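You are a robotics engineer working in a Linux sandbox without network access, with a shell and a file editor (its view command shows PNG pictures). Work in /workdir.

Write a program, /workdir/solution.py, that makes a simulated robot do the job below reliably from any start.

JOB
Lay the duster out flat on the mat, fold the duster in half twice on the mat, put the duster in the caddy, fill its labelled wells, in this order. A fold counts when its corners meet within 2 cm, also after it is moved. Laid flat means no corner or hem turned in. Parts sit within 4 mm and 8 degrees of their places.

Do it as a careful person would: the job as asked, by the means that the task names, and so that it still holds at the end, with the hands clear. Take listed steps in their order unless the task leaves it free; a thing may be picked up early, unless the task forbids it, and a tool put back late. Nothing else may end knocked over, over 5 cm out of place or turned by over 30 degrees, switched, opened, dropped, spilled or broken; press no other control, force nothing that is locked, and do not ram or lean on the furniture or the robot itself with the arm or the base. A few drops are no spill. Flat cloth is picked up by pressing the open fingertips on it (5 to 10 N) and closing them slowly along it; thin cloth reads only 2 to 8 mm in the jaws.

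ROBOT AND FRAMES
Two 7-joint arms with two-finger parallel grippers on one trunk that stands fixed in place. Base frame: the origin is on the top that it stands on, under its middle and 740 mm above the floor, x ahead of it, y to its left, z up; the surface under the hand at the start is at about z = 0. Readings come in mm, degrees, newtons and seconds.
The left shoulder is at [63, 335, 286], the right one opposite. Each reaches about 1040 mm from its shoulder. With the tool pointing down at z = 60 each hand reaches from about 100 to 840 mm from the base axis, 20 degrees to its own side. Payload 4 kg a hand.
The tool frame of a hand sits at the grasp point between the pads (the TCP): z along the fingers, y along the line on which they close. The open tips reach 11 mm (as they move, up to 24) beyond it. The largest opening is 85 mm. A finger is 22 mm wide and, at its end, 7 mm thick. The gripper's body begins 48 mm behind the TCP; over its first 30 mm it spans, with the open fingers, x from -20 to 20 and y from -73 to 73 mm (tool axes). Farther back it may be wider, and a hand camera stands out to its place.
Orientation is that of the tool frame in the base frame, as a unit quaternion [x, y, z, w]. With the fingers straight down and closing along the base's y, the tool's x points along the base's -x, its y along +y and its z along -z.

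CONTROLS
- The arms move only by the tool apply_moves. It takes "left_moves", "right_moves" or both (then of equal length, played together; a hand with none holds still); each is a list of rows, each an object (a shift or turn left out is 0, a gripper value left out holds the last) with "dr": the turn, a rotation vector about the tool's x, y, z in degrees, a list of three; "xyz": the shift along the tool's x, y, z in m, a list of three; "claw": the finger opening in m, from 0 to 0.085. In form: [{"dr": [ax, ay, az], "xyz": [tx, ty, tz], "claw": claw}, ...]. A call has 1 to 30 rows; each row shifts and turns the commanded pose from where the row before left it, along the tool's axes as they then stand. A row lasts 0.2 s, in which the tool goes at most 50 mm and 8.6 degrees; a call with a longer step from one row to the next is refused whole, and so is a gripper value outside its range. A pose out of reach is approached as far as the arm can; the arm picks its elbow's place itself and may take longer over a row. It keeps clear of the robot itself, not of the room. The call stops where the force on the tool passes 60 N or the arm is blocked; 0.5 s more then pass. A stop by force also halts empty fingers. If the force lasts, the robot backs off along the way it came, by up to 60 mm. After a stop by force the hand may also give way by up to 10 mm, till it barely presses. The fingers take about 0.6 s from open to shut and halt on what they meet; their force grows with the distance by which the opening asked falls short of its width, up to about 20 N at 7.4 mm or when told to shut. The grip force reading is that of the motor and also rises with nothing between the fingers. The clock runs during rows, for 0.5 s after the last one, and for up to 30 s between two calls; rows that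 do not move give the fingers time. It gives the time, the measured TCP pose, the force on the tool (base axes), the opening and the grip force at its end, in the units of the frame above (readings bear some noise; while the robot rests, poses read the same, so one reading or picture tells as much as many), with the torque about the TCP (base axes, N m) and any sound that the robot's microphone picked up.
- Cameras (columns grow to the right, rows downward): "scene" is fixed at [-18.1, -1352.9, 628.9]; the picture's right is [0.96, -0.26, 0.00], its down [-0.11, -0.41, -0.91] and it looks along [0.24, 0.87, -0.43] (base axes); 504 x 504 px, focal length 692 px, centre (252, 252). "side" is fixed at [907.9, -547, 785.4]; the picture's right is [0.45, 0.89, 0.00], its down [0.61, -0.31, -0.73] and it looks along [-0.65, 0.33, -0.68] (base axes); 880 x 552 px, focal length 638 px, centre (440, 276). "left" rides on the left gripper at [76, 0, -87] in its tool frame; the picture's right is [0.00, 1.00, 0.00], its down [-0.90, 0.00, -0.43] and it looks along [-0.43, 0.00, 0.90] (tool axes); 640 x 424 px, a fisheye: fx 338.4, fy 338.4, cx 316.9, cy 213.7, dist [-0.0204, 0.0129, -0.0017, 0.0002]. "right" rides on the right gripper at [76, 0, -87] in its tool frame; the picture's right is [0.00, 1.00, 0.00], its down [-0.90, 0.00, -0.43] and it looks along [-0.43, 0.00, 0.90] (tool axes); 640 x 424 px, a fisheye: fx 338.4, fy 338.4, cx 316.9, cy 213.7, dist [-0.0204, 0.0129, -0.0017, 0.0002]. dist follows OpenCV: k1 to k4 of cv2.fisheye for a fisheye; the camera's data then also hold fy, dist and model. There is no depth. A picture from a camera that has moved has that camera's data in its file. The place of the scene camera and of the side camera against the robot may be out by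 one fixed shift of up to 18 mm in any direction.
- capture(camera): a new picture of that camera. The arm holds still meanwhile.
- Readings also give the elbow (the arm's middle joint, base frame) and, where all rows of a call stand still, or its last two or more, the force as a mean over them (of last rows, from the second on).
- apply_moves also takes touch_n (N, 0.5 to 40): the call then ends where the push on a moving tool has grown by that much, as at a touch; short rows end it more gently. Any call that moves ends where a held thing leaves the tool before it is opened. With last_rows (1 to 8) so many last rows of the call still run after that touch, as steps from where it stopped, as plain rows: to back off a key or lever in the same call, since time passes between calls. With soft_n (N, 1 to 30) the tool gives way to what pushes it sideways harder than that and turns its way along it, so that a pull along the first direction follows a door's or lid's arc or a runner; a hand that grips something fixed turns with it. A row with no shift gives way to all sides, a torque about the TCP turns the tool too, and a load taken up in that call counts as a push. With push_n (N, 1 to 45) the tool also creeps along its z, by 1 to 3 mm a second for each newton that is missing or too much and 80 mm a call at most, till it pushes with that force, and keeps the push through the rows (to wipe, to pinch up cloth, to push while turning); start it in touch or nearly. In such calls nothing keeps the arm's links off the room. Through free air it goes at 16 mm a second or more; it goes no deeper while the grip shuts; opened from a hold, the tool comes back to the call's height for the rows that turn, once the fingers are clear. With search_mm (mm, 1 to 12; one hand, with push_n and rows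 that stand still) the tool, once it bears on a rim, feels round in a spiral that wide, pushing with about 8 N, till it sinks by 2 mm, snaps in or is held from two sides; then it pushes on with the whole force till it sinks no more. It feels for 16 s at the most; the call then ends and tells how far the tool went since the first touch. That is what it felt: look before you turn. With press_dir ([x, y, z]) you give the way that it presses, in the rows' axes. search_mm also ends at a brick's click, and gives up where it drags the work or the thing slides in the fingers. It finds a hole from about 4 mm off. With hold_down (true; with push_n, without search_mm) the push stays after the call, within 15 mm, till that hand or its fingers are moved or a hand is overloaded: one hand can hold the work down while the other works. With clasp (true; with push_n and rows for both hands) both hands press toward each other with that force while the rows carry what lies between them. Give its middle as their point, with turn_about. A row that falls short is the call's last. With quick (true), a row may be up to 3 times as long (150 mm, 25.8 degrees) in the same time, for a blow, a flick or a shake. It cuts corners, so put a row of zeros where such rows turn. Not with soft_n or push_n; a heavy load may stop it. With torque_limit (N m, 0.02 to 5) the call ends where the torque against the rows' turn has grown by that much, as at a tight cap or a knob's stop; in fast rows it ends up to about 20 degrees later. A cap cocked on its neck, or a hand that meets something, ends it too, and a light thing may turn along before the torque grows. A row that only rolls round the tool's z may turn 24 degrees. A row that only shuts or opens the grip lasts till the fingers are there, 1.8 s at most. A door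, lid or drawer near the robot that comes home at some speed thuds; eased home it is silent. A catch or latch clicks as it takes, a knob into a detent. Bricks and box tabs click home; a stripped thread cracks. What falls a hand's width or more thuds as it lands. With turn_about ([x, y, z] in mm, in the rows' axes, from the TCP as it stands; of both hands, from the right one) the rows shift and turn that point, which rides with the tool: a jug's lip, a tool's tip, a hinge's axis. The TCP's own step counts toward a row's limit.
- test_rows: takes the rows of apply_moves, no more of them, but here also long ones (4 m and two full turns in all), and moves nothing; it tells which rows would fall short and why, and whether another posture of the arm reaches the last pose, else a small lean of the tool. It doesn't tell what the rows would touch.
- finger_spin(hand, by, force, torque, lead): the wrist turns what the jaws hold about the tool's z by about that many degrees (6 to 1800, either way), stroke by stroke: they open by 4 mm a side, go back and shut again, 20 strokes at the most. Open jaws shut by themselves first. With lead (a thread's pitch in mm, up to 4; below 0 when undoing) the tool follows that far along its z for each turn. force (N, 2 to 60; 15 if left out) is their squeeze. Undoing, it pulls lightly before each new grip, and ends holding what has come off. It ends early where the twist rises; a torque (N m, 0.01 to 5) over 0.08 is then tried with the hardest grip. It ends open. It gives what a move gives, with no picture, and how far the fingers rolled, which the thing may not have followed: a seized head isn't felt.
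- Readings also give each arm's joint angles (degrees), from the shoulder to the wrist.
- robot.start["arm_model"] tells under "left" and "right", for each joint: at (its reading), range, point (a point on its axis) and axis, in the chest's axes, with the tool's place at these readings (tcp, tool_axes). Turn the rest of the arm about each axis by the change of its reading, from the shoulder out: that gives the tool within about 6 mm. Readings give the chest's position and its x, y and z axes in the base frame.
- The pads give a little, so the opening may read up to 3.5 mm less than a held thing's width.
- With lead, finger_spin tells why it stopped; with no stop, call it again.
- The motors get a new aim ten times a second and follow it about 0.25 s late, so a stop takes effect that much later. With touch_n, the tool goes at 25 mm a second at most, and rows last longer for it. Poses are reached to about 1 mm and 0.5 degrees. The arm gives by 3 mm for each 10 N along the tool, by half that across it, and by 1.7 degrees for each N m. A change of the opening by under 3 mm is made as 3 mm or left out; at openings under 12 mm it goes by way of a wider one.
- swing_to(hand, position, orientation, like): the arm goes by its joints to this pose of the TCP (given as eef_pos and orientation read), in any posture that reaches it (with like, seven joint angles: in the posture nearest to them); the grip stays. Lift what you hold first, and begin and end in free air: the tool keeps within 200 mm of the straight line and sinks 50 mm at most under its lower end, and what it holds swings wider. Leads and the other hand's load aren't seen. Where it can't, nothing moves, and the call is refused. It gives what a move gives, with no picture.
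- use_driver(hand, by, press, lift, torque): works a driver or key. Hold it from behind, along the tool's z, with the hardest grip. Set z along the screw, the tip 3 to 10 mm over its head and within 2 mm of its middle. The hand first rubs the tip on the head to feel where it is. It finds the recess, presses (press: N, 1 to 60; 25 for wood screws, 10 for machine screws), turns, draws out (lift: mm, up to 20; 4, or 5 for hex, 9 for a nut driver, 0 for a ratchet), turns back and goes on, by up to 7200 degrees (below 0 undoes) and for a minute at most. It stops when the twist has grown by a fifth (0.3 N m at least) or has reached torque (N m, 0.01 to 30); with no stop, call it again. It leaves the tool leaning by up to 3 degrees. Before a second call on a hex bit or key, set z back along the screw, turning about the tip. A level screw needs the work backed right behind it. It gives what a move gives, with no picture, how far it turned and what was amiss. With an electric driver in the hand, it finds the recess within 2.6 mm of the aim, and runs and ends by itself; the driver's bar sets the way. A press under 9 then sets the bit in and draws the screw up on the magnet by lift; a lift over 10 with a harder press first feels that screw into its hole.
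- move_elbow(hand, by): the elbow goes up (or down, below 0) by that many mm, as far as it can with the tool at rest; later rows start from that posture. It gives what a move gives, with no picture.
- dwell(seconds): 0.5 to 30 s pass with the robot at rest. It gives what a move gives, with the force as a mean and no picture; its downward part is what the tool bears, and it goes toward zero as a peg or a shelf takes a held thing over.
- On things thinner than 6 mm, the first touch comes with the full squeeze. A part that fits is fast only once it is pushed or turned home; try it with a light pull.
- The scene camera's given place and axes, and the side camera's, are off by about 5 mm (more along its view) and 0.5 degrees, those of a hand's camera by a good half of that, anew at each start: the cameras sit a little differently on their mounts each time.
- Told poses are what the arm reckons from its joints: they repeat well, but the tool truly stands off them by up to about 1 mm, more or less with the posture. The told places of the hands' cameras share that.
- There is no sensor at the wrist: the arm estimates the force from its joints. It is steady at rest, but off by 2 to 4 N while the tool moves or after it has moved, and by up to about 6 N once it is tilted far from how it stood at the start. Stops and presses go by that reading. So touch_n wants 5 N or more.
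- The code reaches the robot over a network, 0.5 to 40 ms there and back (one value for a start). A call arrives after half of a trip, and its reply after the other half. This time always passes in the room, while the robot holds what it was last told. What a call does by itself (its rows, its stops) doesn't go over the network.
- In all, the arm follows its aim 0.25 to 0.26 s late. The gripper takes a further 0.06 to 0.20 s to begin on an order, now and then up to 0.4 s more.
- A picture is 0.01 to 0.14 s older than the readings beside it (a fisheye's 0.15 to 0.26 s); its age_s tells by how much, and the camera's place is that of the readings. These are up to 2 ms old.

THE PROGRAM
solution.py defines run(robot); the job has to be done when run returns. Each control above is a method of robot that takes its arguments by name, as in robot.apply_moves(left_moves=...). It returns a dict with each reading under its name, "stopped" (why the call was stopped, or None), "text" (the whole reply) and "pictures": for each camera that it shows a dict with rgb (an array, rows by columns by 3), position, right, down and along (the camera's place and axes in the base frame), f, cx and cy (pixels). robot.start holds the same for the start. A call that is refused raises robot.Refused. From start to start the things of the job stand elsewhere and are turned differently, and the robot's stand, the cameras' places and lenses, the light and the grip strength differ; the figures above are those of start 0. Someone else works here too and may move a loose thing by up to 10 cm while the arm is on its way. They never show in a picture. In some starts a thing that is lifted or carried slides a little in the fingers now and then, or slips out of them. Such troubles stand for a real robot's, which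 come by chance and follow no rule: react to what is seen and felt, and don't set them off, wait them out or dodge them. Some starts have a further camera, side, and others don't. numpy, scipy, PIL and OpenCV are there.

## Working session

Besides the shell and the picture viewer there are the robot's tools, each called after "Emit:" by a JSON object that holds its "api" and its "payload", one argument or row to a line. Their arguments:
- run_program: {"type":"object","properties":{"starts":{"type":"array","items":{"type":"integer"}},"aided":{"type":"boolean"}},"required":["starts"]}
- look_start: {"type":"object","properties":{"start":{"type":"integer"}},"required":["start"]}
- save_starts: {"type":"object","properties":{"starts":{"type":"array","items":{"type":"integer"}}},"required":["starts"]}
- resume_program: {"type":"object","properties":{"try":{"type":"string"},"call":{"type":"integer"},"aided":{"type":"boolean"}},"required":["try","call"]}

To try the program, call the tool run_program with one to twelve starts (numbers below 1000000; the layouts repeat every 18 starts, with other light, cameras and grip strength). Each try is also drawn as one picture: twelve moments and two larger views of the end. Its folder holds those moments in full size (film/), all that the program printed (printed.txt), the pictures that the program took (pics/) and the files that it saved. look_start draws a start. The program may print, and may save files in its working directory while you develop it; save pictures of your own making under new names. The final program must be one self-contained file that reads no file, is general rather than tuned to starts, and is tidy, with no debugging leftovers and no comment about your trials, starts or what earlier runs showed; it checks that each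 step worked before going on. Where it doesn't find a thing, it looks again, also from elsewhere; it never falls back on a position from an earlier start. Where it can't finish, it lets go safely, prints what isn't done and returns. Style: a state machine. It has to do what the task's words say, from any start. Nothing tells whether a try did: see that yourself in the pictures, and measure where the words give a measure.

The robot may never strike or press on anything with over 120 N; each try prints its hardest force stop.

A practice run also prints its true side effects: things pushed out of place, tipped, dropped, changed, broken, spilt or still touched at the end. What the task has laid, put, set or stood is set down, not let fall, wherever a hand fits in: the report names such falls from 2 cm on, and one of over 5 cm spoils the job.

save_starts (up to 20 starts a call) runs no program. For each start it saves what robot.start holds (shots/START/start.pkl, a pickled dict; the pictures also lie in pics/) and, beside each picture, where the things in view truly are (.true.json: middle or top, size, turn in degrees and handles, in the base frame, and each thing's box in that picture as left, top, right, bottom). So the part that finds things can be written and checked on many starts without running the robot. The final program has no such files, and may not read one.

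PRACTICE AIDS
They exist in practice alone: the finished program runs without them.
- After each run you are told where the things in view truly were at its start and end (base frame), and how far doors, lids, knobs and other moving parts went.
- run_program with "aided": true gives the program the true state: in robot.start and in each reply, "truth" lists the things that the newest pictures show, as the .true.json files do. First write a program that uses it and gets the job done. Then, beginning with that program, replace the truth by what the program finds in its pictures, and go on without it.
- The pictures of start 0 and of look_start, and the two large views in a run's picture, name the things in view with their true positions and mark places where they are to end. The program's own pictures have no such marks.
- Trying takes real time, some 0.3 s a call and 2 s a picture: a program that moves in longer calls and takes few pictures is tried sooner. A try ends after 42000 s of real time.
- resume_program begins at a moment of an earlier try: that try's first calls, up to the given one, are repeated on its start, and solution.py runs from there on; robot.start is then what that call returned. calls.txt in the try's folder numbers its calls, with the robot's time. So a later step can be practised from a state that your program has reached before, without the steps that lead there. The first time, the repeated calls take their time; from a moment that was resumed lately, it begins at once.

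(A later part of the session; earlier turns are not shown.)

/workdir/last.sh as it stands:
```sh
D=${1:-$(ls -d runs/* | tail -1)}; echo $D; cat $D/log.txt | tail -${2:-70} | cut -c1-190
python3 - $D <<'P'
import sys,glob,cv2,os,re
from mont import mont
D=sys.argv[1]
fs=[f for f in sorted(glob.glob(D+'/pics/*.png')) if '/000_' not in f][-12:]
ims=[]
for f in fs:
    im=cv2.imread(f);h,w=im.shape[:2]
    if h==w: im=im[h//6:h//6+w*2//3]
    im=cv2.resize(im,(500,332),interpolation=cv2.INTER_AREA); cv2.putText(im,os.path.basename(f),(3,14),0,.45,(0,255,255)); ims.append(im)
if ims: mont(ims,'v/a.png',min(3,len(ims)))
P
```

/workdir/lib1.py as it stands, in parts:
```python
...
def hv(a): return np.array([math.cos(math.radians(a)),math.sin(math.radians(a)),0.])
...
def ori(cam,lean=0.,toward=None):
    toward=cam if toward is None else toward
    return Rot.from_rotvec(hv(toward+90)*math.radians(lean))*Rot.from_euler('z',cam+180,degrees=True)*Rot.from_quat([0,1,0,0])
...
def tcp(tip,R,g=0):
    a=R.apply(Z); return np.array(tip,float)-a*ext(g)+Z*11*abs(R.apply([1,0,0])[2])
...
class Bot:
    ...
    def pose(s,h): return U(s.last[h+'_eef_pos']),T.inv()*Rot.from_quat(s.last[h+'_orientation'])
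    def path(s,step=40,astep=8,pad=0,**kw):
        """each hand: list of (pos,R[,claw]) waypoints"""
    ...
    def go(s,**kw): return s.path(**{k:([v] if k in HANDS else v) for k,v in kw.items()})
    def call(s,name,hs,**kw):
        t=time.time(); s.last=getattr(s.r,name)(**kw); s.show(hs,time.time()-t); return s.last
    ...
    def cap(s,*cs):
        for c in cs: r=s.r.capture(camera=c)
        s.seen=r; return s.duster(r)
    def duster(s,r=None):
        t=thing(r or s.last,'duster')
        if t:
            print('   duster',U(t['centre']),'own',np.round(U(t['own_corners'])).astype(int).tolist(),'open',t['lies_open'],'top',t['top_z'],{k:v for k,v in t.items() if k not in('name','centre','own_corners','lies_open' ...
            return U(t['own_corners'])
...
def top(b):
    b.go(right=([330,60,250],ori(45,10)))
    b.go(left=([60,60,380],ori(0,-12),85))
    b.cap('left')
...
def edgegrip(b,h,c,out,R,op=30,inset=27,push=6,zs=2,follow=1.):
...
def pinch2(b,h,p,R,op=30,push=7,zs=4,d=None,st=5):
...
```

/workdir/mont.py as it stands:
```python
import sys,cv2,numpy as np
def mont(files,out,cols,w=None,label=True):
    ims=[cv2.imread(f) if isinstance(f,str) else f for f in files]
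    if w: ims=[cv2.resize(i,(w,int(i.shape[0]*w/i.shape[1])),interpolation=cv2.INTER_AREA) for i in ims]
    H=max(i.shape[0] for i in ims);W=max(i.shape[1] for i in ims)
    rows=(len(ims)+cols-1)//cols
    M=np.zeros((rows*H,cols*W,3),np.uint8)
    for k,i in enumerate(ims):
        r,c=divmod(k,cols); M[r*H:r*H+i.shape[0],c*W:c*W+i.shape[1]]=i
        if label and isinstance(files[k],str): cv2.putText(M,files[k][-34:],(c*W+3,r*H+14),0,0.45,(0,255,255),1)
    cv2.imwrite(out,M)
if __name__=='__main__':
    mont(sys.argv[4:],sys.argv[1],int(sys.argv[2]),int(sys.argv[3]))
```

View /workdir/v/a.png

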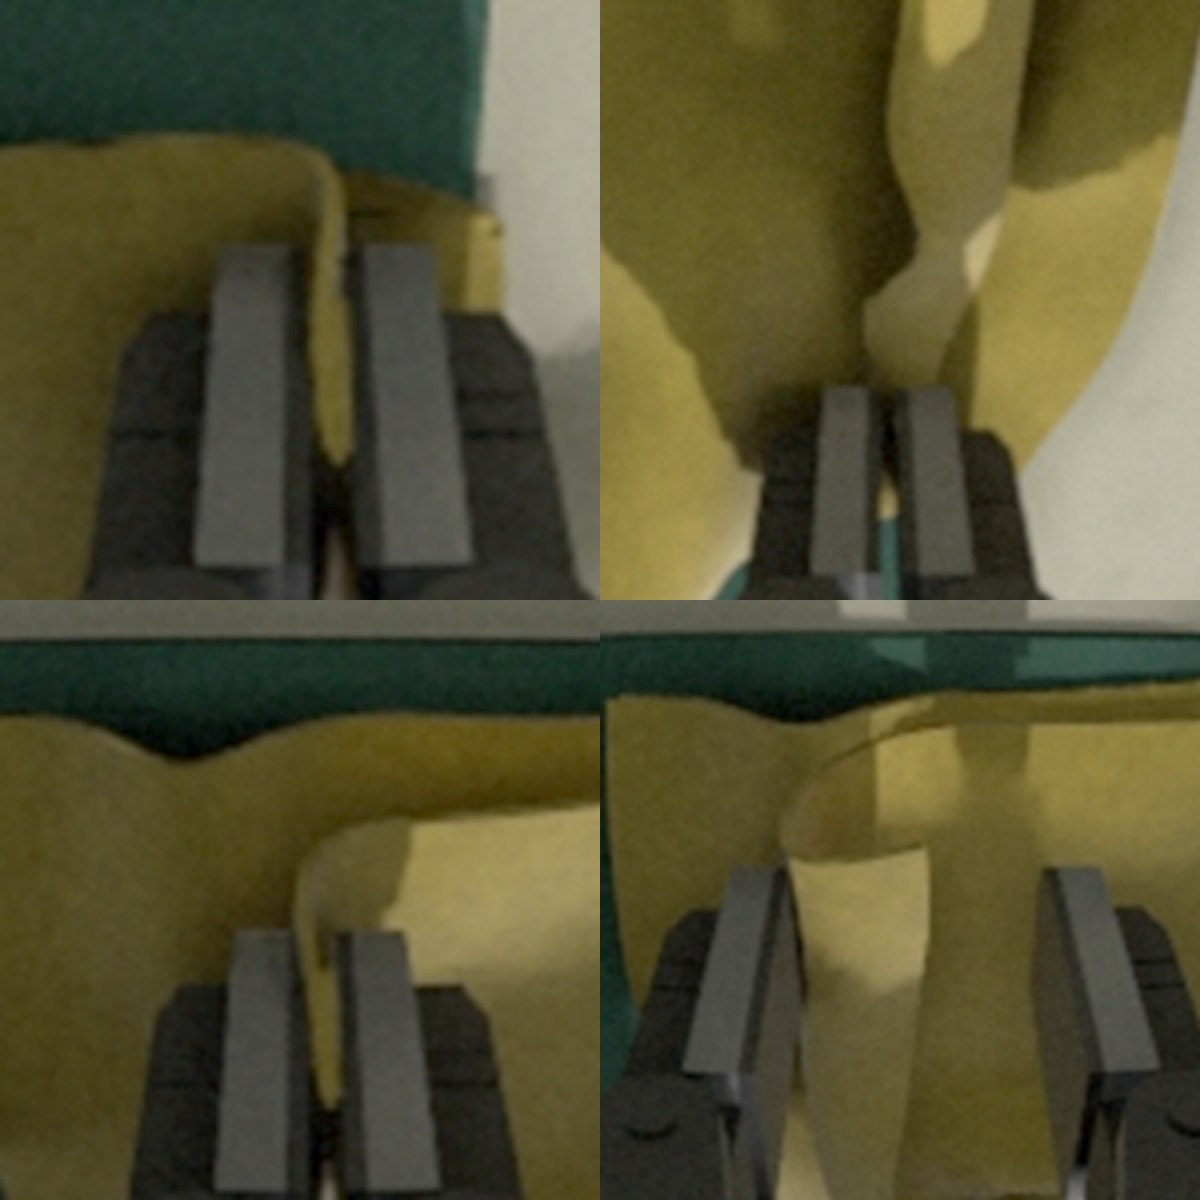

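```bash
cd /workdir && sh last.sh runs/033_start4 24; cat runs/034_start4/calls.txt | tail -25 | cut -c1-120
```

```text
runs/033_start4
t=165.3 rt=2 l [264.4 214.   31. ] F=[0.0, 1.4, -0.9] gap=40.9 g=0.0 J=[  48   60    2   60   -9   65 -133] elb=[ 23 256 497] 
t=168.0 rt=14 l [252.3 199.8  26.4] F=[0.9, 1.5, 6.0] gap=2.0 g=25.4 J=[  49   59    2   64   -9   62 -134] elb=[ 18 248 504] 
   duster [ 88.4 135.1   5. ] own [[252, 197, 1], [244, 207, 16], [-83, 223, 4], [-83, 215, 3]] open 0.5 top 19.0 {}
t=169.3 rt=8 r [263.1  52.7  30.8] F=[2.0, -0.8, 0.1] gap=36.4 g=0.0 J=[ -2  32 -17 137  20  12 -31] elb=[293 -49 642] 
t=171.8 rt=18 r [253.   66.2  26.2] F=[4.3, -5.2, 5.0] gap=2.5 g=24.8 J=[  2  33 -15 137  19  10 -33] elb=[285 -32 639] 
   duster [ 93.3 131.5   5. ] own [[252, 197, 1], [244, 207, 16], [-77, 218, 4], [-78, 211, 3]] open 0.49 top 18.0 {}
   duster [ 93.3 131.5   5. ] own [[252, 197, 1], [244, 207, 16], [-77, 218, 4], [-78, 211, 3]] open 0.49 top 18.0 {}
t=174.8 rt=22 l [ 90.  198.8 151.3] F=[-3.0, -1.9, -0.7] gap=2.0 g=24.7 J=[ 37  27 -14 104  -5  47 -91] elb=[-152  302  660] 
t=174.8 rt=22 r [ 89.3  67.2 153.2] F=[2.8, 1.9, -0.7] gap=2.5 g=24.4 J=[ 16  12 -41 130  12  41 -21] elb=[ 172 -125  698] 
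   duster [ 47.4 128.   35. ] own [[163, 80, 3], [91, 209, 139], [-78, 218, 4], [-79, 211, 3]] open 0.33 top 141.0 {}
t=177.1 rt=18 l [-18.6 203.7  88.9] F=[1.3, -0.3, -1.4] gap=1.7 g=24.8 J=[ 14  29 -32 130 -10  22 -46] elb=[-171  379  655] stopped in row 9 (left hand): the arm was blocked (upper arm on so
t=177.1 rt=18 r [-18.6  65.7  86.7] F=[-0.1, -0.9, 0.4] gap=2.5 g=25.1 J=[ 34  27 -41 133  26  24 -18] elb=[167 -11 662] stopped in row 9 (left hand): the arm was blocked (upper arm on somet
   duster [ 14.1 125.9  14. ] own [[111, 98, 5], [-11, 212, 76], [-78, 218, 4], [-79, 211, 3]] open 0.26 top 76.0 {}
t=178.9 rt=9 l [-19.  205.7  88.1] F=[-0.3, -0.6, -1.1] gap=29.7 g=0.1 J=[ 15  29 -32 130 -10  22 -46] elb=[-172  378  656] 
t=178.9 rt=9 r [-18.7  65.9  86.6] F=[-0.1, -0.8, 0.4] gap=24.4 g=0.1 J=[ 35  27 -41 133  26  24 -18] elb=[166 -11 662] 
   duster [ 12.  126.6   9. ] own [[110, 99, 5], [-7, 209, 12], [-79, 218, 4], [-79, 211, 3]] open 0.26 top 50.0 {}
t=180.0 rt=1 l [-29.8 221.  169. ] F=[0.3, 0.6, -0.9] gap=29.7 g=0.0 J=[  4  16 -37 125 -14  41 -42] elb=[-260  349  691] 
t=180.0 rt=1 r [ -4.4  65.6 167.2] F=[0.0, -0.7, -0.5] gap=24.4 g=0.0 J=[ 14  16 -58 127  11  41  -2] elb=[ 190 -103  691] 
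   duster [ 12.  126.6   9. ] own [[110, 99, 5], [-7, 209, 12], [-79, 218, 4], [-79, 211, 3]] open 0.26 top 50.0 {}
t=183.3 rt=2 l [  1.5 200.3 249.8] F=[-0.8, 1.7, 1.4] gap=29.7 g=0.1 J=[ 20  14 -45 106  11  65 -24] elb=[-255  320  695] 
t=183.3 rt=2 r [329.5  61.  250.6] F=[-0.1, -0.1, 0.4] gap=24.4 g=0.1 J=[-20  17 -33 102   8  74 -16] elb=[ 236 -151  689] 
t=184.8 rt=1 r [330.4  60.6 250.6] F=[-0.2, -0.5, 0.6] gap=24.4 g=0.2 J=[-21  17 -33 102   7  74 -15] elb=[ 235 -153  690] 
t=186.5 rt=1 l [ 58.5  59.8 380.2] F=[-0.1, 0.9, 2.3] gap=84.8 g=0.2 J=[ 42  17 -49  80  21  80 -45] elb=[-226  285  690] 
   duster [ 12.  126.6   9. ] own [[110, 99, 5], [-7, 209, 12], [-79, 218, 4], [-79, 211, 3]] open 0.26 top 50.0 {}
71 154.7 s apply_moves
72 156.8 s apply_moves
73 156.8 s capture
74 159.3 s apply_moves
75 163.6 s swing_to
76 165.3 s apply_moves
77 168.8 s apply_moves
78 168.8 s capture
79 168.8 s capture
80 171.3 s apply_moves
81 171.3 s capture
82 171.3 s capture
83 173.8 s apply_moves
84 173.8 s capture
85 173.8 s capture
86 173.8 s capture
87 175.9 s apply_moves
88 175.9 s capture
89 177.0 s apply_moves
90 177.0 s capture
91 177.0 s capture
92 180.1 s apply_moves
93 180.8 s apply_moves
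94 182.4 s apply_moves
95 182.4 s capture
```

View /workdir/v/a.png

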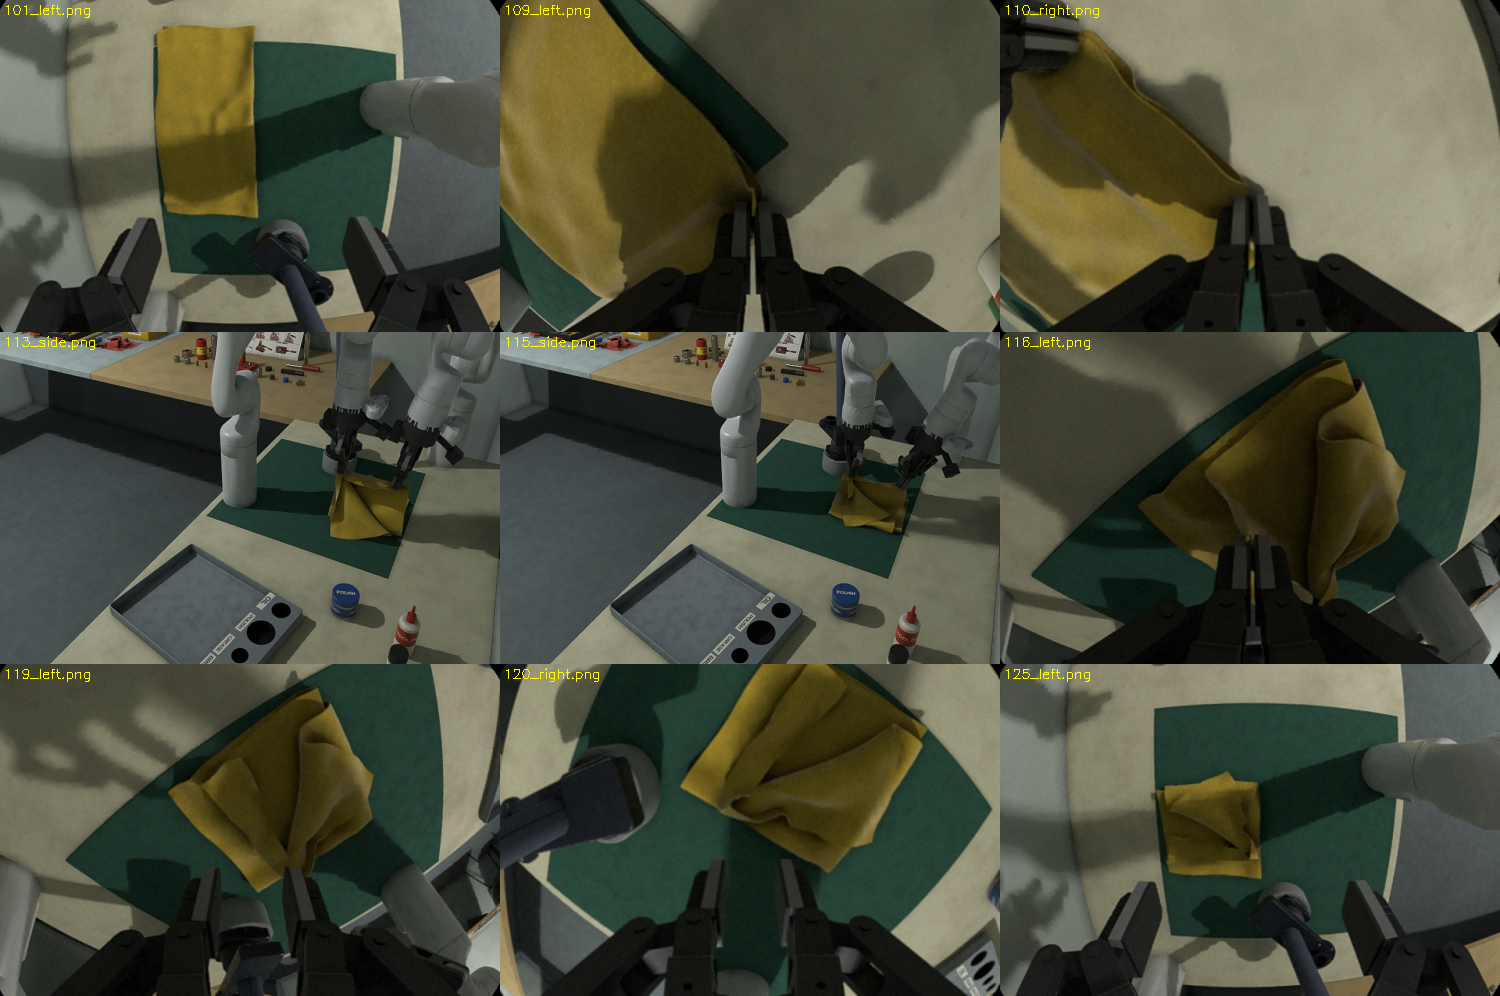

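```bash
cd /workdir && cat > e28.py <<'E'
def run(robot):
    b=Bot(robot)
    c=b.duster(robot.start)
    p=c[0]*[1,1,0];out=5
    R=ori(out+90)
    b.go(left=(p+Z*130,R,36))
    b.cap('left')
    edgegrip(b,'left',p,out,R,36,31,zs=4)
    b.cap('left')
    def W(*ws): return [(tcp(w[:3],ori(*w[3:])),ori(*w[3:])) for w in ws]
    b.path(left=W((115,125,60,90),(80,165,140,75),(20,190,130,60)),step=20)
    b.cap('side','left')
    b.path(left=W((-35,200,60,45),(-64,204,20,45)),step=20)
    b.cap('side','left')
    b.go(left=(None,None,24),pad=1);b.duster()
    b.go(left=(b.pose('left')[0]+[-5,5,100],None))
    b.cap('left')
    b.go(left=([0,200,250],ori(0)))
    top(b)
E
cat lib1.py e28.py > solution.py
```

```text
(no output)
```

Emit:
{"api": "resume_program", "payload": {
  "try": "034_start4",
  "call": 95,
  "aided": true
}}

```text
start 4: the program ran to its end; ended at 201 s after 18 calls; force stops 0; side effects: none; picture: runs/035_start4/film.png
truly, at the start (base frame, mm): duster middle [393.0, -526.0, 17.0], its own corners [[247.0, -512.0, 12.0], [364.0, -676.0, 5.0], [498.0, -587.0, 5.0], [402.0, -381.0, 5.0]], 34% lying open; mat top [110.0, -103.0, 2.0], turned 45.0 degrees; caddy top [391.0, -525.0, 4.0], turned 34.0 degrees; caddy middle [423.0, -503.0, 13.0], turned -56.0 degrees; tool oil dropper middle [174.0, -436.0, 54.0], turned -32.0 degrees; polish tin middle [396.0, -254.0, 23.0], turned 71.0 degrees; grease stick middle [266.0, -404.0, 40.0], turned 110.0 degrees; round brush middle [287.0, -322.0, 53.0], turned -50.0 degrees; deep twenty-four socket middle [585.0, -682.0, 33.0], turned -57.0 degrees; spark plug socket middle [641.0, -623.0, 32.0], turned -66.0 degrees; short thirty-two socket middle [524.0, -744.0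, 19.0], turned 151.0 degrees; tall socket extension middle [639.0, -740.0, 63.0], turned -75.0 degrees; deep eighteen socket middle [576.0, -797.0, 33.0], turned 165.0 degrees; drive adaptor middle [705.0, -565.0, 20.0], turned -58.0 degrees; deep twenty-seven socket middle [699.0, -679.0, 33.0], turned -60.0 degrees; short twenty-four socket middle [756.0, -619.0, 19.0], turned 175.0 degrees
truly, at the end (base frame, mm): duster middle [215.0, -5.0, 8.0], its own corners [[226.0, 104.0, 26.0], [209.0, 109.0, 18.0], [209.0, 116.0, 6.0], [208.0, 110.0, 4.0]], 27% lying open; mat top [110.0, -103.0, 2.0], turned 45.0 degrees; caddy top [391.0, -525.0, 4.0], turned 34.0 degrees; caddy middle [423.0, -503.0, 13.0], turned -56.0 degrees; tool oil dropper middle [601.0, -171.0, 54.0], turned 146.0 degrees; polish tin middle [488.0, -234.0, 23.0], turned 67.0 degrees; grease stick middle [652.0, -227.0, 40.0], turned -96.0 degrees; round brush middle [708.0, -276.0, 53.0], turned 85.0 degrees
```

```bash
cd /workdir && sh last.sh
```

```text
runs/035_start4
   duster [ 17.  135.8   9. ] own [[137, 106, 3], [-71, 222, 20], [-82, 226, 4], [-79, 221, 3]] open 0.29 top 33.0 {}
t=185.6 rt=2 l [137.9 107.2 129.7] F=[-0.3, -0.2, 1.0] gap=36.4 g=0.0 J=[  62   37   -2   89    2   54 -116] elb=[-99 201 623] 
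   duster [ 17.  135.8   9. ] own [[137, 106, 3], [-71, 222, 20], [-82, 226, 4], [-79, 221, 3]] open 0.29 top 33.0 {}
t=186.9 rt=2 l [124.3 104.2  31.3] F=[-0.4, 0.9, 1.9] gap=36.4 g=0.0 J=[  64   45   -2   96    2   39 -116] elb=[-60 181 585] 
t=189.4 rt=10 l [108.3 103.   28.3] F=[-0.1, 1.3, 6.3] gap=5.6 g=4.4 J=[  64   44   -2  100    2   36 -116] elb=[-66 180 590] 
   duster [ 17.7 135.1   9. ] own [[110, 105, 3], [-71, 221, 20], [-82, 226, 4], [-79, 221, 3]] open 0.28 top 38.0 {}
   duster [ 17.7 135.1   9. ] own [[110, 105, 3], [-71, 221, 20], [-82, 226, 4], [-79, 221, 3]] open 0.28 top 38.0 {}
t=192.5 rt=15 l [ 18.7 189.9 152.8] F=[0.1, 1.0, -0.3] gap=2.0 g=24.8 J=[ 48  21 -12 114   6  46 -78] elb=[-194  268  680] 
   duster [ 13.4 143.5  19. ] own [[20, 191, 124], [-73, 220, 22], [-82, 226, 4], [-79, 221, 3]] open 0.28 top 137.0 {}
t=194.7 rt=11 l [-64.  204.   45.5] F=[0.1, 1.2, 3.0] gap=2.0 g=24.4 J=[ 52  29  -8 136  15  16 -74] elb=[-142  252  656] 
   duster [  3.5 143.5   8. ] own [[-63, 204, 17], [-83, 219, 14], [-85, 226, 5], [-81, 220, 3]] open 0.27 top 36.0 {}
t=195.8 rt=6 l [-64.6 204.5  44.3] F=[0.3, 0.3, -0.7] gap=24.1 g=0.0 J=[ 52  29  -9 135  15  17 -74] elb=[-139  253  655] 
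   duster [  4.9 143.5   8. ] own [[-51, 216, 30], [-80, 220, 19], [-85, 226, 5], [-81, 220, 4]] open 0.27 top 32.0 {}
t=197.1 rt=5 l [-70.4 208.5 144.7] F=[-0.4, 0.2, 0.6] gap=24.1 g=0.0 J=[ 43  12 -17 129   6  40 -64] elb=[-255  279  698] 
   duster [  4.9 143.5   8. ] own [[-64, 228, 26], [-80, 220, 18], [-85, 225, 6], [-81, 220, 4]] open 0.27 top 32.0 {}
t=198.8 rt=1 l [  0.6 200.9 250.2] F=[-1.3, 1.5, -0.3] gap=24.1 g=0.1 J=[ 36  11 -24 107   5  63 -17] elb=[-268  289  700] 
t=199.5 rt=1 r [330.3  59.9 249.8] F=[-0.3, -0.7, 0.7] gap=30.0 g=0.0 J=[-10  15 -19 102   3  74 -10] elb=[ 216 -141  693] 
t=201.2 rt=1 l [ 59.5  58.8 379.6] F=[0.9, 0.5, 1.1] gap=85.1 g=0.1 J=[ 54  14 -30  80  14  78 -39] elb=[-244  261  695] 
   duster [  4.9 143.5   8. ] own [[-64, 228, 26], [-80, 220, 18], [-85, 225, 6], [-81, 220, 4]] open 0.27 top 32.0 {}
```

View /workdir/v/a.png

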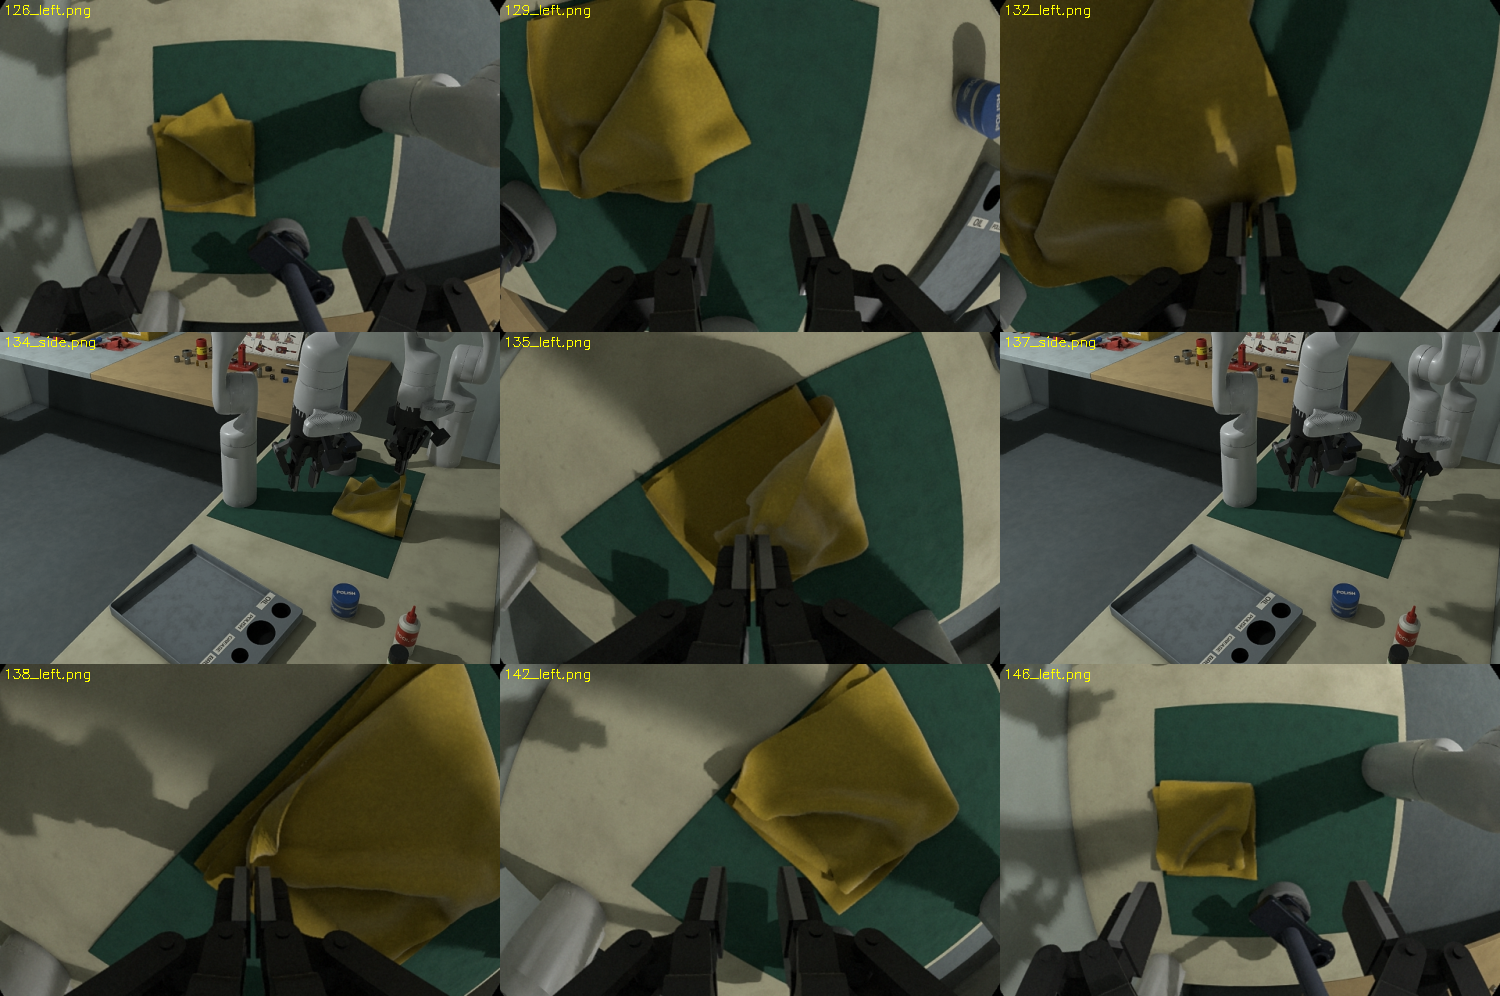

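```bash
cd /workdir && tail -1 runs/035_start4/calls.txt && cat > e29.py <<'E'
def run(robot):
    b=Bot(robot)
    c=b.duster(robot.start)
    R=ori(45)
    p=np.array([-70,214,0.])
    b.path(left=[(p+Z*150,R,0),(tcp(p+Z*14,R),R)])
    b.call('apply_moves',['left'],left_moves=[{}]*12,push_n=8);b.duster()
    b.go(left=(p+Z*110,R,30),pad=2);c=b.duster()
    b.cap('left')
    t=c[0]*[1,1,0]
    pinch2(b,'left',t-hv(135)*30,R,30,push=5,zs=10)
    b.cap('left')
    q=b.pose('left')[0];d=np.array([-83,222,0])-t
    b.path(left=[(q+Z*12,None),(q+d+Z*12,None),(q+d+Z*2,None)],step=10);b.duster()
    b.go(left=(None,None,34),pad=1);b.duster()
    b.go(left=(q+Z*90,None));b.duster()
    b.cap('left')
    b.go(left=([-80,230,400],ori(0,-5),85))
    Oc=np.array([99,48,0]);out=-45
    R=ori(45,6,out)
    b.go(right=(Oc+[0,0,130],R,50))
    b.cap('right')
    edgegrip(b,'right',Oc,out,R,50,38,zs=8)
    b.cap('right')
    p=Oc-hv(out)*38
    def W(*ws): return [(tcp(w[:3],ori(*w[3:])),ori(*w[3:])) for w in ws]
    b.path(right=W((p[0]+10,p[1],60,45),(200,40,120,40,10,-50),(330,20,130,34,15,-56)),step=20)
    b.cap('side','left')
    m=np.array([497,-100,0]);d=hv(-56)
    ws=[]
    for s,z,l in[(-60,120,15),(20,80,20),(92,30,25)]:
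        q=m+d*s;ws.append((q[0],q[1],z,34,l,-56))
    b.path(right=W(*ws),step=20)
    b.cap('side','right')
    b.go(right=(None,None,30),pad=1);b.duster()
    b.go(right=(b.pose('right')[0]+[15,-20,80],None,60))
    b.go(right=([470,-100,260],ori(20)))
    b.cap('side','right')
E
cat lib1.py e29.py > solution.py
```

```text
113 201.2 s capture
```

Emit:
{"api": "resume_program", "payload": {
  "try": "035_start4",
  "call": 113,
  "aided": true
}}

```text
start 4: the program ran to its end; ended at 246 s after 29 calls; force stops 0; side effects: none; picture: runs/036_start4/film.png
truly, at the start (base frame, mm): duster middle [393.0, -526.0, 17.0], its own corners [[247.0, -512.0, 12.0], [364.0, -676.0, 5.0], [498.0, -587.0, 5.0], [402.0, -381.0, 5.0]], 34% lying open; mat top [110.0, -103.0, 2.0], turned 45.0 degrees; caddy top [391.0, -525.0, 4.0], turned 34.0 degrees; caddy middle [423.0, -503.0, 13.0], turned -56.0 degrees; tool oil dropper middle [174.0, -436.0, 54.0], turned -32.0 degrees; polish tin middle [396.0, -254.0, 23.0], turned 71.0 degrees; grease stick middle [266.0, -404.0, 40.0], turned 110.0 degrees; round brush middle [287.0, -322.0, 53.0], turned -50.0 degrees; deep twenty-four socket middle [585.0, -682.0, 33.0], turned -57.0 degrees; spark plug socket middle [641.0, -623.0, 32.0], turned -66.0 degrees; short thirty-two socket middle [524.0, -744.0, 19.0], turned 151.0 degrees; tall socket extension middle [639.0, -740.0, 63.0], turned -75.0 degrees; deep eighteen socket middle [576.0, -797.0, 33.0], turned 165.0 degrees; drive adaptor middle [705.0, -565.0, 20.0], turned -58.0 degrees; deep twenty-seven socket middle [699.0, -679.0, 33.0], turned -60.0 degrees; short twenty-four socket middle [756.0, -619.0, 19.0], turned 175.0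 degrees
truly, at the end (base frame, mm): duster middle [214.0, 1.0, 7.0], its own corners [[215.0, 112.0, 28.0], [208.0, 114.0, 16.0], [210.0, 122.0, 4.0], [208.0, 115.0, 3.0]], 26% lying open; mat top [110.0, -103.0, 2.0], turned 45.0 degrees; caddy top [391.0, -525.0, 4.0], turned 34.0 degrees; caddy middle [423.0, -503.0, 13.0], turned -56.0 degrees; tool oil dropper middle [601.0, -171.0, 54.0], turned 146.0 degrees; polish tin middle [488.0, -234.0, 23.0], turned 67.0 degrees; grease stick middle [652.0, -227.0, 40.0], turned -96.0 degrees; round brush middle [708.0, -276.0, 53.0], turned 85.0 degrees; deep twenty-four socket middle [585.0, -682.0, 33.0], turned -57.0 degrees; spark plug socket middle [641.0, -623.0, 32.0], turned -66.0 degrees; short thirty-two socket middle [524.0, -744.0, 19.0], turned 151.0 degrees; tall socket extension middle [639.0, -740.0, 63.0], turned -75.0 degrees; drive adaptor middle [705.0, -565.0, 20.0], turned -58.0 degrees; deep eighteen socket middle [576.0, -797.0, 33.0], turned 165.0 degrees; deep twenty-seven socket middle [699.0, -679.0, 33.0], turned -60.0 degrees
```

```bash
cd /workdir && sh last.sh
```

```text
runs/036_start4
   duster [  4.9 143.5   8. ] own [[-64, 228, 26], [-80, 220, 18], [-85, 225, 6], [-81, 220, 4]] open 0.27 top 32.0 {}
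t=204.1 rt=3 l [-68.5 214.   37.4] F=[-0.3, 1.4, 0.6] gap=0.0 g=20.0 J=[ 51  30  -7 137  16  13 -73] elb=[-135  255  652] 
t=206.9 rt=12 l [-68.8 214.   30.3] F=[-0.7, 0.6, 9.1] gap=0.0 g=19.9 J=[ 52  31  -6 138  16  11 -73] elb=[-127  251  647] 
   duster [  4.9 143.5   8. ] own [[-70, 234, 18], [-86, 218, 5], [-84, 226, 4], [-81, 220, 3]] open 0.28 top 32.0 {}
t=208.3 rt=3 l [-70.  214.1 107.6] F=[0.5, 1.5, 0.3] gap=30.0 g=0.0 J=[ 44  18 -16 133   9  30 -67] elb=[-216  279  687] 
   duster [  4.9 143.5   8. ] own [[-68, 235, 22], [-82, 219, 16], [-86, 226, 6], [-81, 220, 4]] open 0.28 top 31.0 {}
   duster [  4.9 143.5   8. ] own [[-68, 235, 22], [-82, 219, 16], [-86, 226, 6], [-81, 220, 4]] open 0.28 top 31.0 {}
t=209.4 rt=1 l [-46.7 213.5  37.2] F=[-0.3, 1.8, 1.2] gap=30.0 g=0.1 J=[ 49  31  -9 133  15  17 -71] elb=[-127  261  647] 
t=217.9 rt=34 l [-46.5 213.1  31.1] F=[-0.4, 0.9, 4.9] gap=1.7 g=24.4 J=[ 50  32  -8 133  16  16 -71] elb=[-120  258  643] 
   duster [  1.4 148.5   8. ] own [[-65, 218, 19], [-78, 217, 11], [-79, 223, 5], [-77, 218, 3]] open 0.26 top 35.0 {}
   duster [  1.4 148.5   8. ] own [[-65, 218, 19], [-78, 217, 11], [-79, 223, 5], [-77, 218, 3]] open 0.26 top 35.0 {}
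t=219.4 rt=6 l [-62.  200.9  32.5] F=[0.3, 1.1, 1.0] gap=1.7 g=24.8 J=[ 53  31  -7 135  15  14 -74] elb=[-127  245  647] 
   duster [ -2.8 147.1   9. ] own [[-80, 209, 21], [-88, 219, 7], [-87, 227, 5], [-83, 221, 3]] open 0.25 top 38.0 {}
t=220.7 rt=5 l [-62.  200.9  32.5] F=[0.6, 1.1, 0.5] gap=34.4 g=0.0 J=[ 53  31  -7 135  15  14 -74] elb=[-127  245  647] 
   duster [ -0.7 146.4   7. ] own [[-90, 230, 16], [-91, 221, 7], [-90, 228, 5], [-86, 222, 3]] open 0.26 top 29.0 {}
t=221.8 rt=3 l [-46.7 212.3 121.4] F=[-0.3, -0.9, -0.4] gap=34.4 g=0.1 J=[ 43  18 -16 128   8  35 -64] elb=[-215  280  687] 
   duster [ -0.7 146.4   7. ] own [[-86, 226, 23], [-89, 221, 11], [-90, 228, 5], [-86, 222, 3]] open 0.26 top 29.0 {}
   duster [ -0.7 146.4   7. ] own [[-86, 226, 23], [-89, 221, 11], [-90, 228, 5], [-86, 222, 3]] open 0.26 top 29.0 {}
t=223.9 rt=1 l [-80.3 230.7 399. ] F=[0.5, -0.6, -0.4] gap=85.1 g=0.0 J=[ 35 -11 -15  99  -2  86  -5] elb=[-420  263  699] 
t=225.9 rt=1 r [ 98.4  46.6 130.1] F=[0.2, -1.8, 0.5] gap=50.1 g=0.2 J=[ 18   9 -31 140   2  28 -51] elb=[ 160 -141  702] 
   duster [ -0.7 146.4   7. ] own [[-86, 226, 23], [-89, 221, 11], [-90, 228, 5], [-86, 222, 3]] open 0.26 top 29.0 {}
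t=229.9 rt=3 r [90.7 55.9 32.7] F=[0.0, -1.0, 1.0] gap=50.1 g=0.0 J=[   8   44  -56  145   88   31 -140] elb=[305  30 592] 
t=233.5 rt=18 r [72.9 73.8 29.4] F=[-0.2, -1.9, 4.7] gap=0.0 g=17.4 J=[  12   46  -56  142   86   33 -140] elb=[292  49 585] 
   duster [ -0.  147.1   7. ] own [[-78, 226, 28], [-84, 223, 16], [-88, 230, 4], [-85, 223, 3]] open 0.26 top 28.0 {}
   duster [ -0.  147.1   7. ] own [[-78, 226, 28], [-84, 223, 16], [-88, 230, 4], [-85, 223, 3]] open 0.26 top 28.0 {}
t=234.6 rt=4 r [83.5 74.9 82.9] F=[0.4, -1.4, 0.8] gap=0.0 g=17.2 J=[   6   40  -68  135   59   45 -117] elb=[302   6 610] stopped in row 4 (right hand): the held thing left the tool; the co
   duster [ -0.  147.1   7. ] own [[-78, 226, 28], [-84, 223, 16], [-88, 230, 4], [-85, 223, 3]] open 0.26 top 28.0 {}
t=241.1 rt=4 r [ 545.2 -173.    62.1] F=[0.0, -0.2, 0.4] gap=0.0 g=16.6 J=[-92  80 -85  94  56  80  -9] elb=[ 399 -504  368] 
t=241.8 rt=0 r [ 553.7 -184.9   51.5] F=[0.3, -0.8, 0.0] gap=0.0 g=17.2 J=[-92  81 -84  91  56  81  -6] elb=[ 399 -508  358] 
   duster [ -0.  147.1   7. ] own [[-78, 226, 28], [-84, 223, 16], [-88, 230, 4], [-85, 223, 3]] open 0.26 top 28.0 {}
t=243.0 rt=1 r [ 553.5 -185.1   51.9] F=[0.6, -1.0, -0.1] gap=30.0 g=0.1 J=[-92  81 -84  91  56  81  -6] elb=[ 399 -508  359] 
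   duster [ -0.  147.1   7. ] own [[-78, 226, 28], [-84, 223, 16], [-88, 230, 4], [-85, 223, 3]] open 0.26 top 28.0 {}
t=244.2 rt=1 r [ 569.4 -205.3  132.4] F=[0.7, -0.2, -0.6] gap=59.9 g=0.0 J=[-92  75 -89  84  50  90  -2] elb=[ 391 -501  402] 
t=245.9 rt=1 r [ 469.2 -100.3  260.2] F=[0.6, -1.2, 1.2] gap=59.9 g=0.1 J=[-85  42 -95 103  42  83 -43] elb=[ 332 -383  602] 
   duster [ -0.  147.1   7. ] own [[-78, 226, 28], [-84, 223, 16], [-88, 230, 4], [-85, 223, 3]] open 0.26 top 28.0 {}
```

View /workdir/v/a.png

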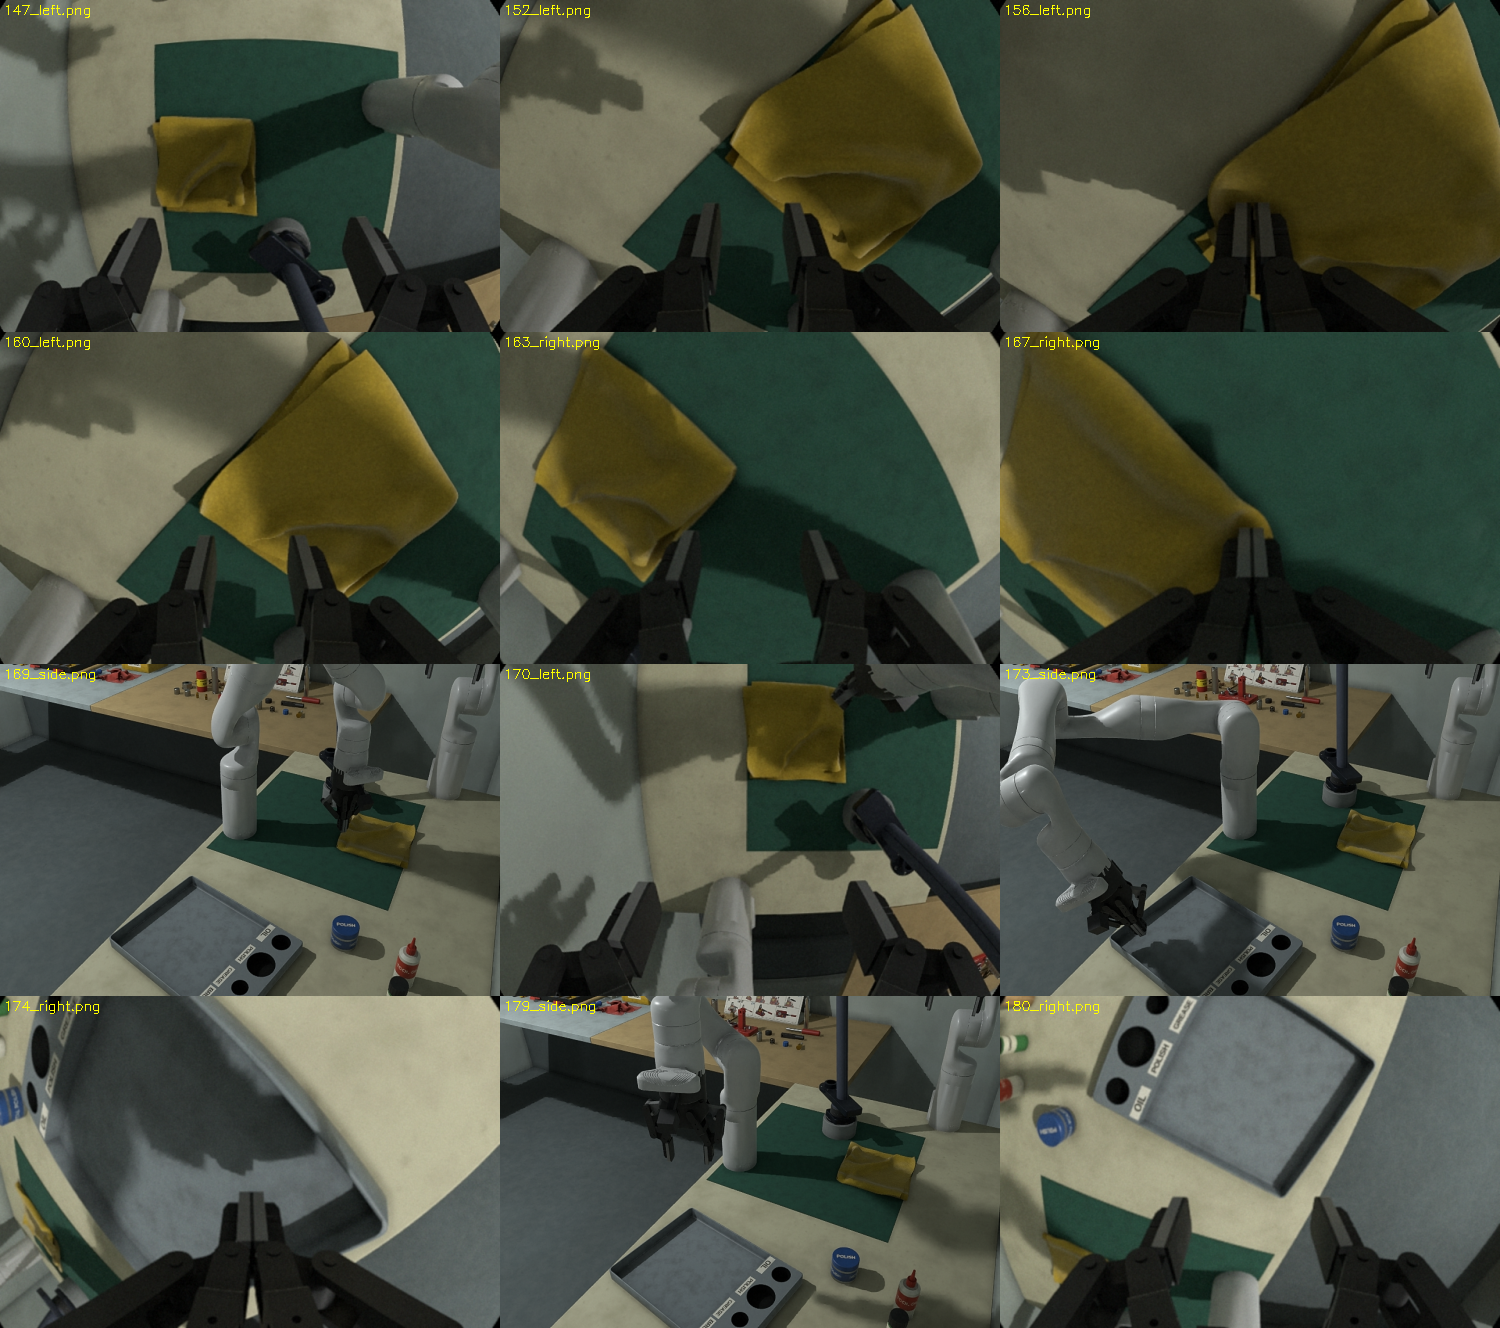

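```bash
cd /workdir && for r in 018 019 020; do echo == $r; diff <(cat lib1.py) runs/${r}_start4/solution.py | grep '^>' | sed 's/^> //' | cut -c1-170 | tail -40; done; sh last.sh runs/020_start4 60
```

```text
== 018
def run(robot):
    b=Bot(robot)
    c=b.duster(robot.start)
    b.go(left=([-80,220,300],ori(0),85))
    R=ori(90,6,0)
    b.go(right=([250,130,120],R,36))
    e=np.array([264,130,0]);f=np.array([-92,137,0])
    edgegrip(b,'right',e,0,R,36,32,zs=4)
    b.cap('right')
    p0=e-[32,0,0];p1=f+[32,0,0]
    W=[]
    for s,z,lean in[(.06,40,6),(.25,105,0),(.5,135,0),(.75,110,-5),(.94,55,-10),(1,16,-10)]:
        R=ori(90,lean,0);W.append((tcp(p0+(p1-p0)*s+Z*z,R),R))
    b.path(right=W[:3],step=20)
    b.cap('side','left')
    b.path(right=W[3:5],step=20)
    b.cap('side')
    b.path(right=W[5:],step=20)
    b.cap('right')
    b.go(right=(None,None,35),pad=1);b.duster()
    b.go(right=(b.pose('right')[0]+[0,0,80],None,60))
    top(b)
== 019
def run(robot):
    b=Bot(robot)
    c=b.duster(robot.start)
    pinch2(b,'right',c[1]+hv(-135)*42,ori(-45),40,8)
    pinch2(b,'left',c[2]+hv(-45)*35,ori(45),30,10,zs=6)
    b.cap('left','right')
    b.go(left=(b.pose('left')[0]+[10,-10,70],None),right=(b.pose('right')[0]+[-10,-10,70],None),step=15)
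    b.cap('left','right','side')
== 020
def run(robot):
    b=Bot(robot)
    c=b.duster(robot.start)
    pinch2(b,'right',c[1]+hv(-135)*50,ori(-45),64,7,d=hv(-135))
    c=b.duster()
    pinch2(b,'left',c[2]+hv(-45)*24,ori(45),50,7,zs=6,d=hv(-45))
    b.cap('left','right')
    b.go(left=(b.pose('left')[0]+[10,-10,70],None),right=(b.pose('right')[0]+[-10,-10,70],None),step=15)
    b.cap('left','right','side')
runs/020_start4
   duster [ 84.1 139.3   5. ] own [[267, 226, 1], [266, 212, 2], [-88, 223, 3], [-78, 224, 22]] open 0.5 top 22.0 {}
t=151.3 rt=2 r [230.2 176.9  25.8] F=[0.0, 0.4, -0.1] gap=64.1 g=0.0 J=[  34   37    6  118   -9   25 -111] elb=[180  54 620] 
t=155.4 rt=21 r [209.  156.8  28.4] F=[1.5, -1.1, 6.7] gap=3.9 g=7.9 J=[  37   35    7  123  -10   22 -113] elb=[166  44 629] 
   duster [ 84.9 138.6   6. ] own [[231, 180, 3], [224, 169, 3], [-87, 223, 3], [-76, 225, 21]] open 0.46 top 32.0 {}
   duster [ 84.9 138.6   6. ] own [[231, 180, 3], [224, 169, 3], [-87, 223, 3], [-76, 225, 21]] open 0.46 top 32.0 {}
t=157.5 rt=13 l [-70.  205.6  30.8] F=[1.3, 0.0, 0.8] gap=50.1 g=0.1 J=[ 60  31   2 137  -5  12 -53] elb=[-133  220  648] 
t=161.0 rt=24 l [-51.8 187.9  27.9] F=[0.1, 2.0, 8.0] gap=2.8 g=24.8 J=[ 63  32   3 134  -6  14 -55] elb=[-127  209  642] 
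   duster [ 84.9 137.2   6. ] own [[231, 180, 3], [224, 169, 3], [-55, 194, 3], [-50, 190, 22]] open 0.45 top 32.0 {}
   duster [ 84.9 137.2   6. ] own [[231, 180, 3], [224, 169, 3], [-55, 194, 3], [-50, 190, 22]] open 0.45 top 32.0 {}
t=162.6 rt=10 l [-41.8 177.6  96. ] F=[0.7, 0.4, -0.5] gap=2.8 g=25.4 J=[ 67  22   6 128  -4  30 -58] elb=[-195  219  677] 
t=162.6 rt=10 r [197.8 144.5  95. ] F=[0.4, -0.8, -0.3] gap=3.9 g=7.4 J=[  41   25   10  122   -7   33 -116] elb=[143 -20 667] 
   duster [ 83.4 135.8  33. ] own [[221, 165, 58], [213, 158, 50], [-42, 193, 60], [-40, 180, 90]] open 0.4 top 99.0 {}
```

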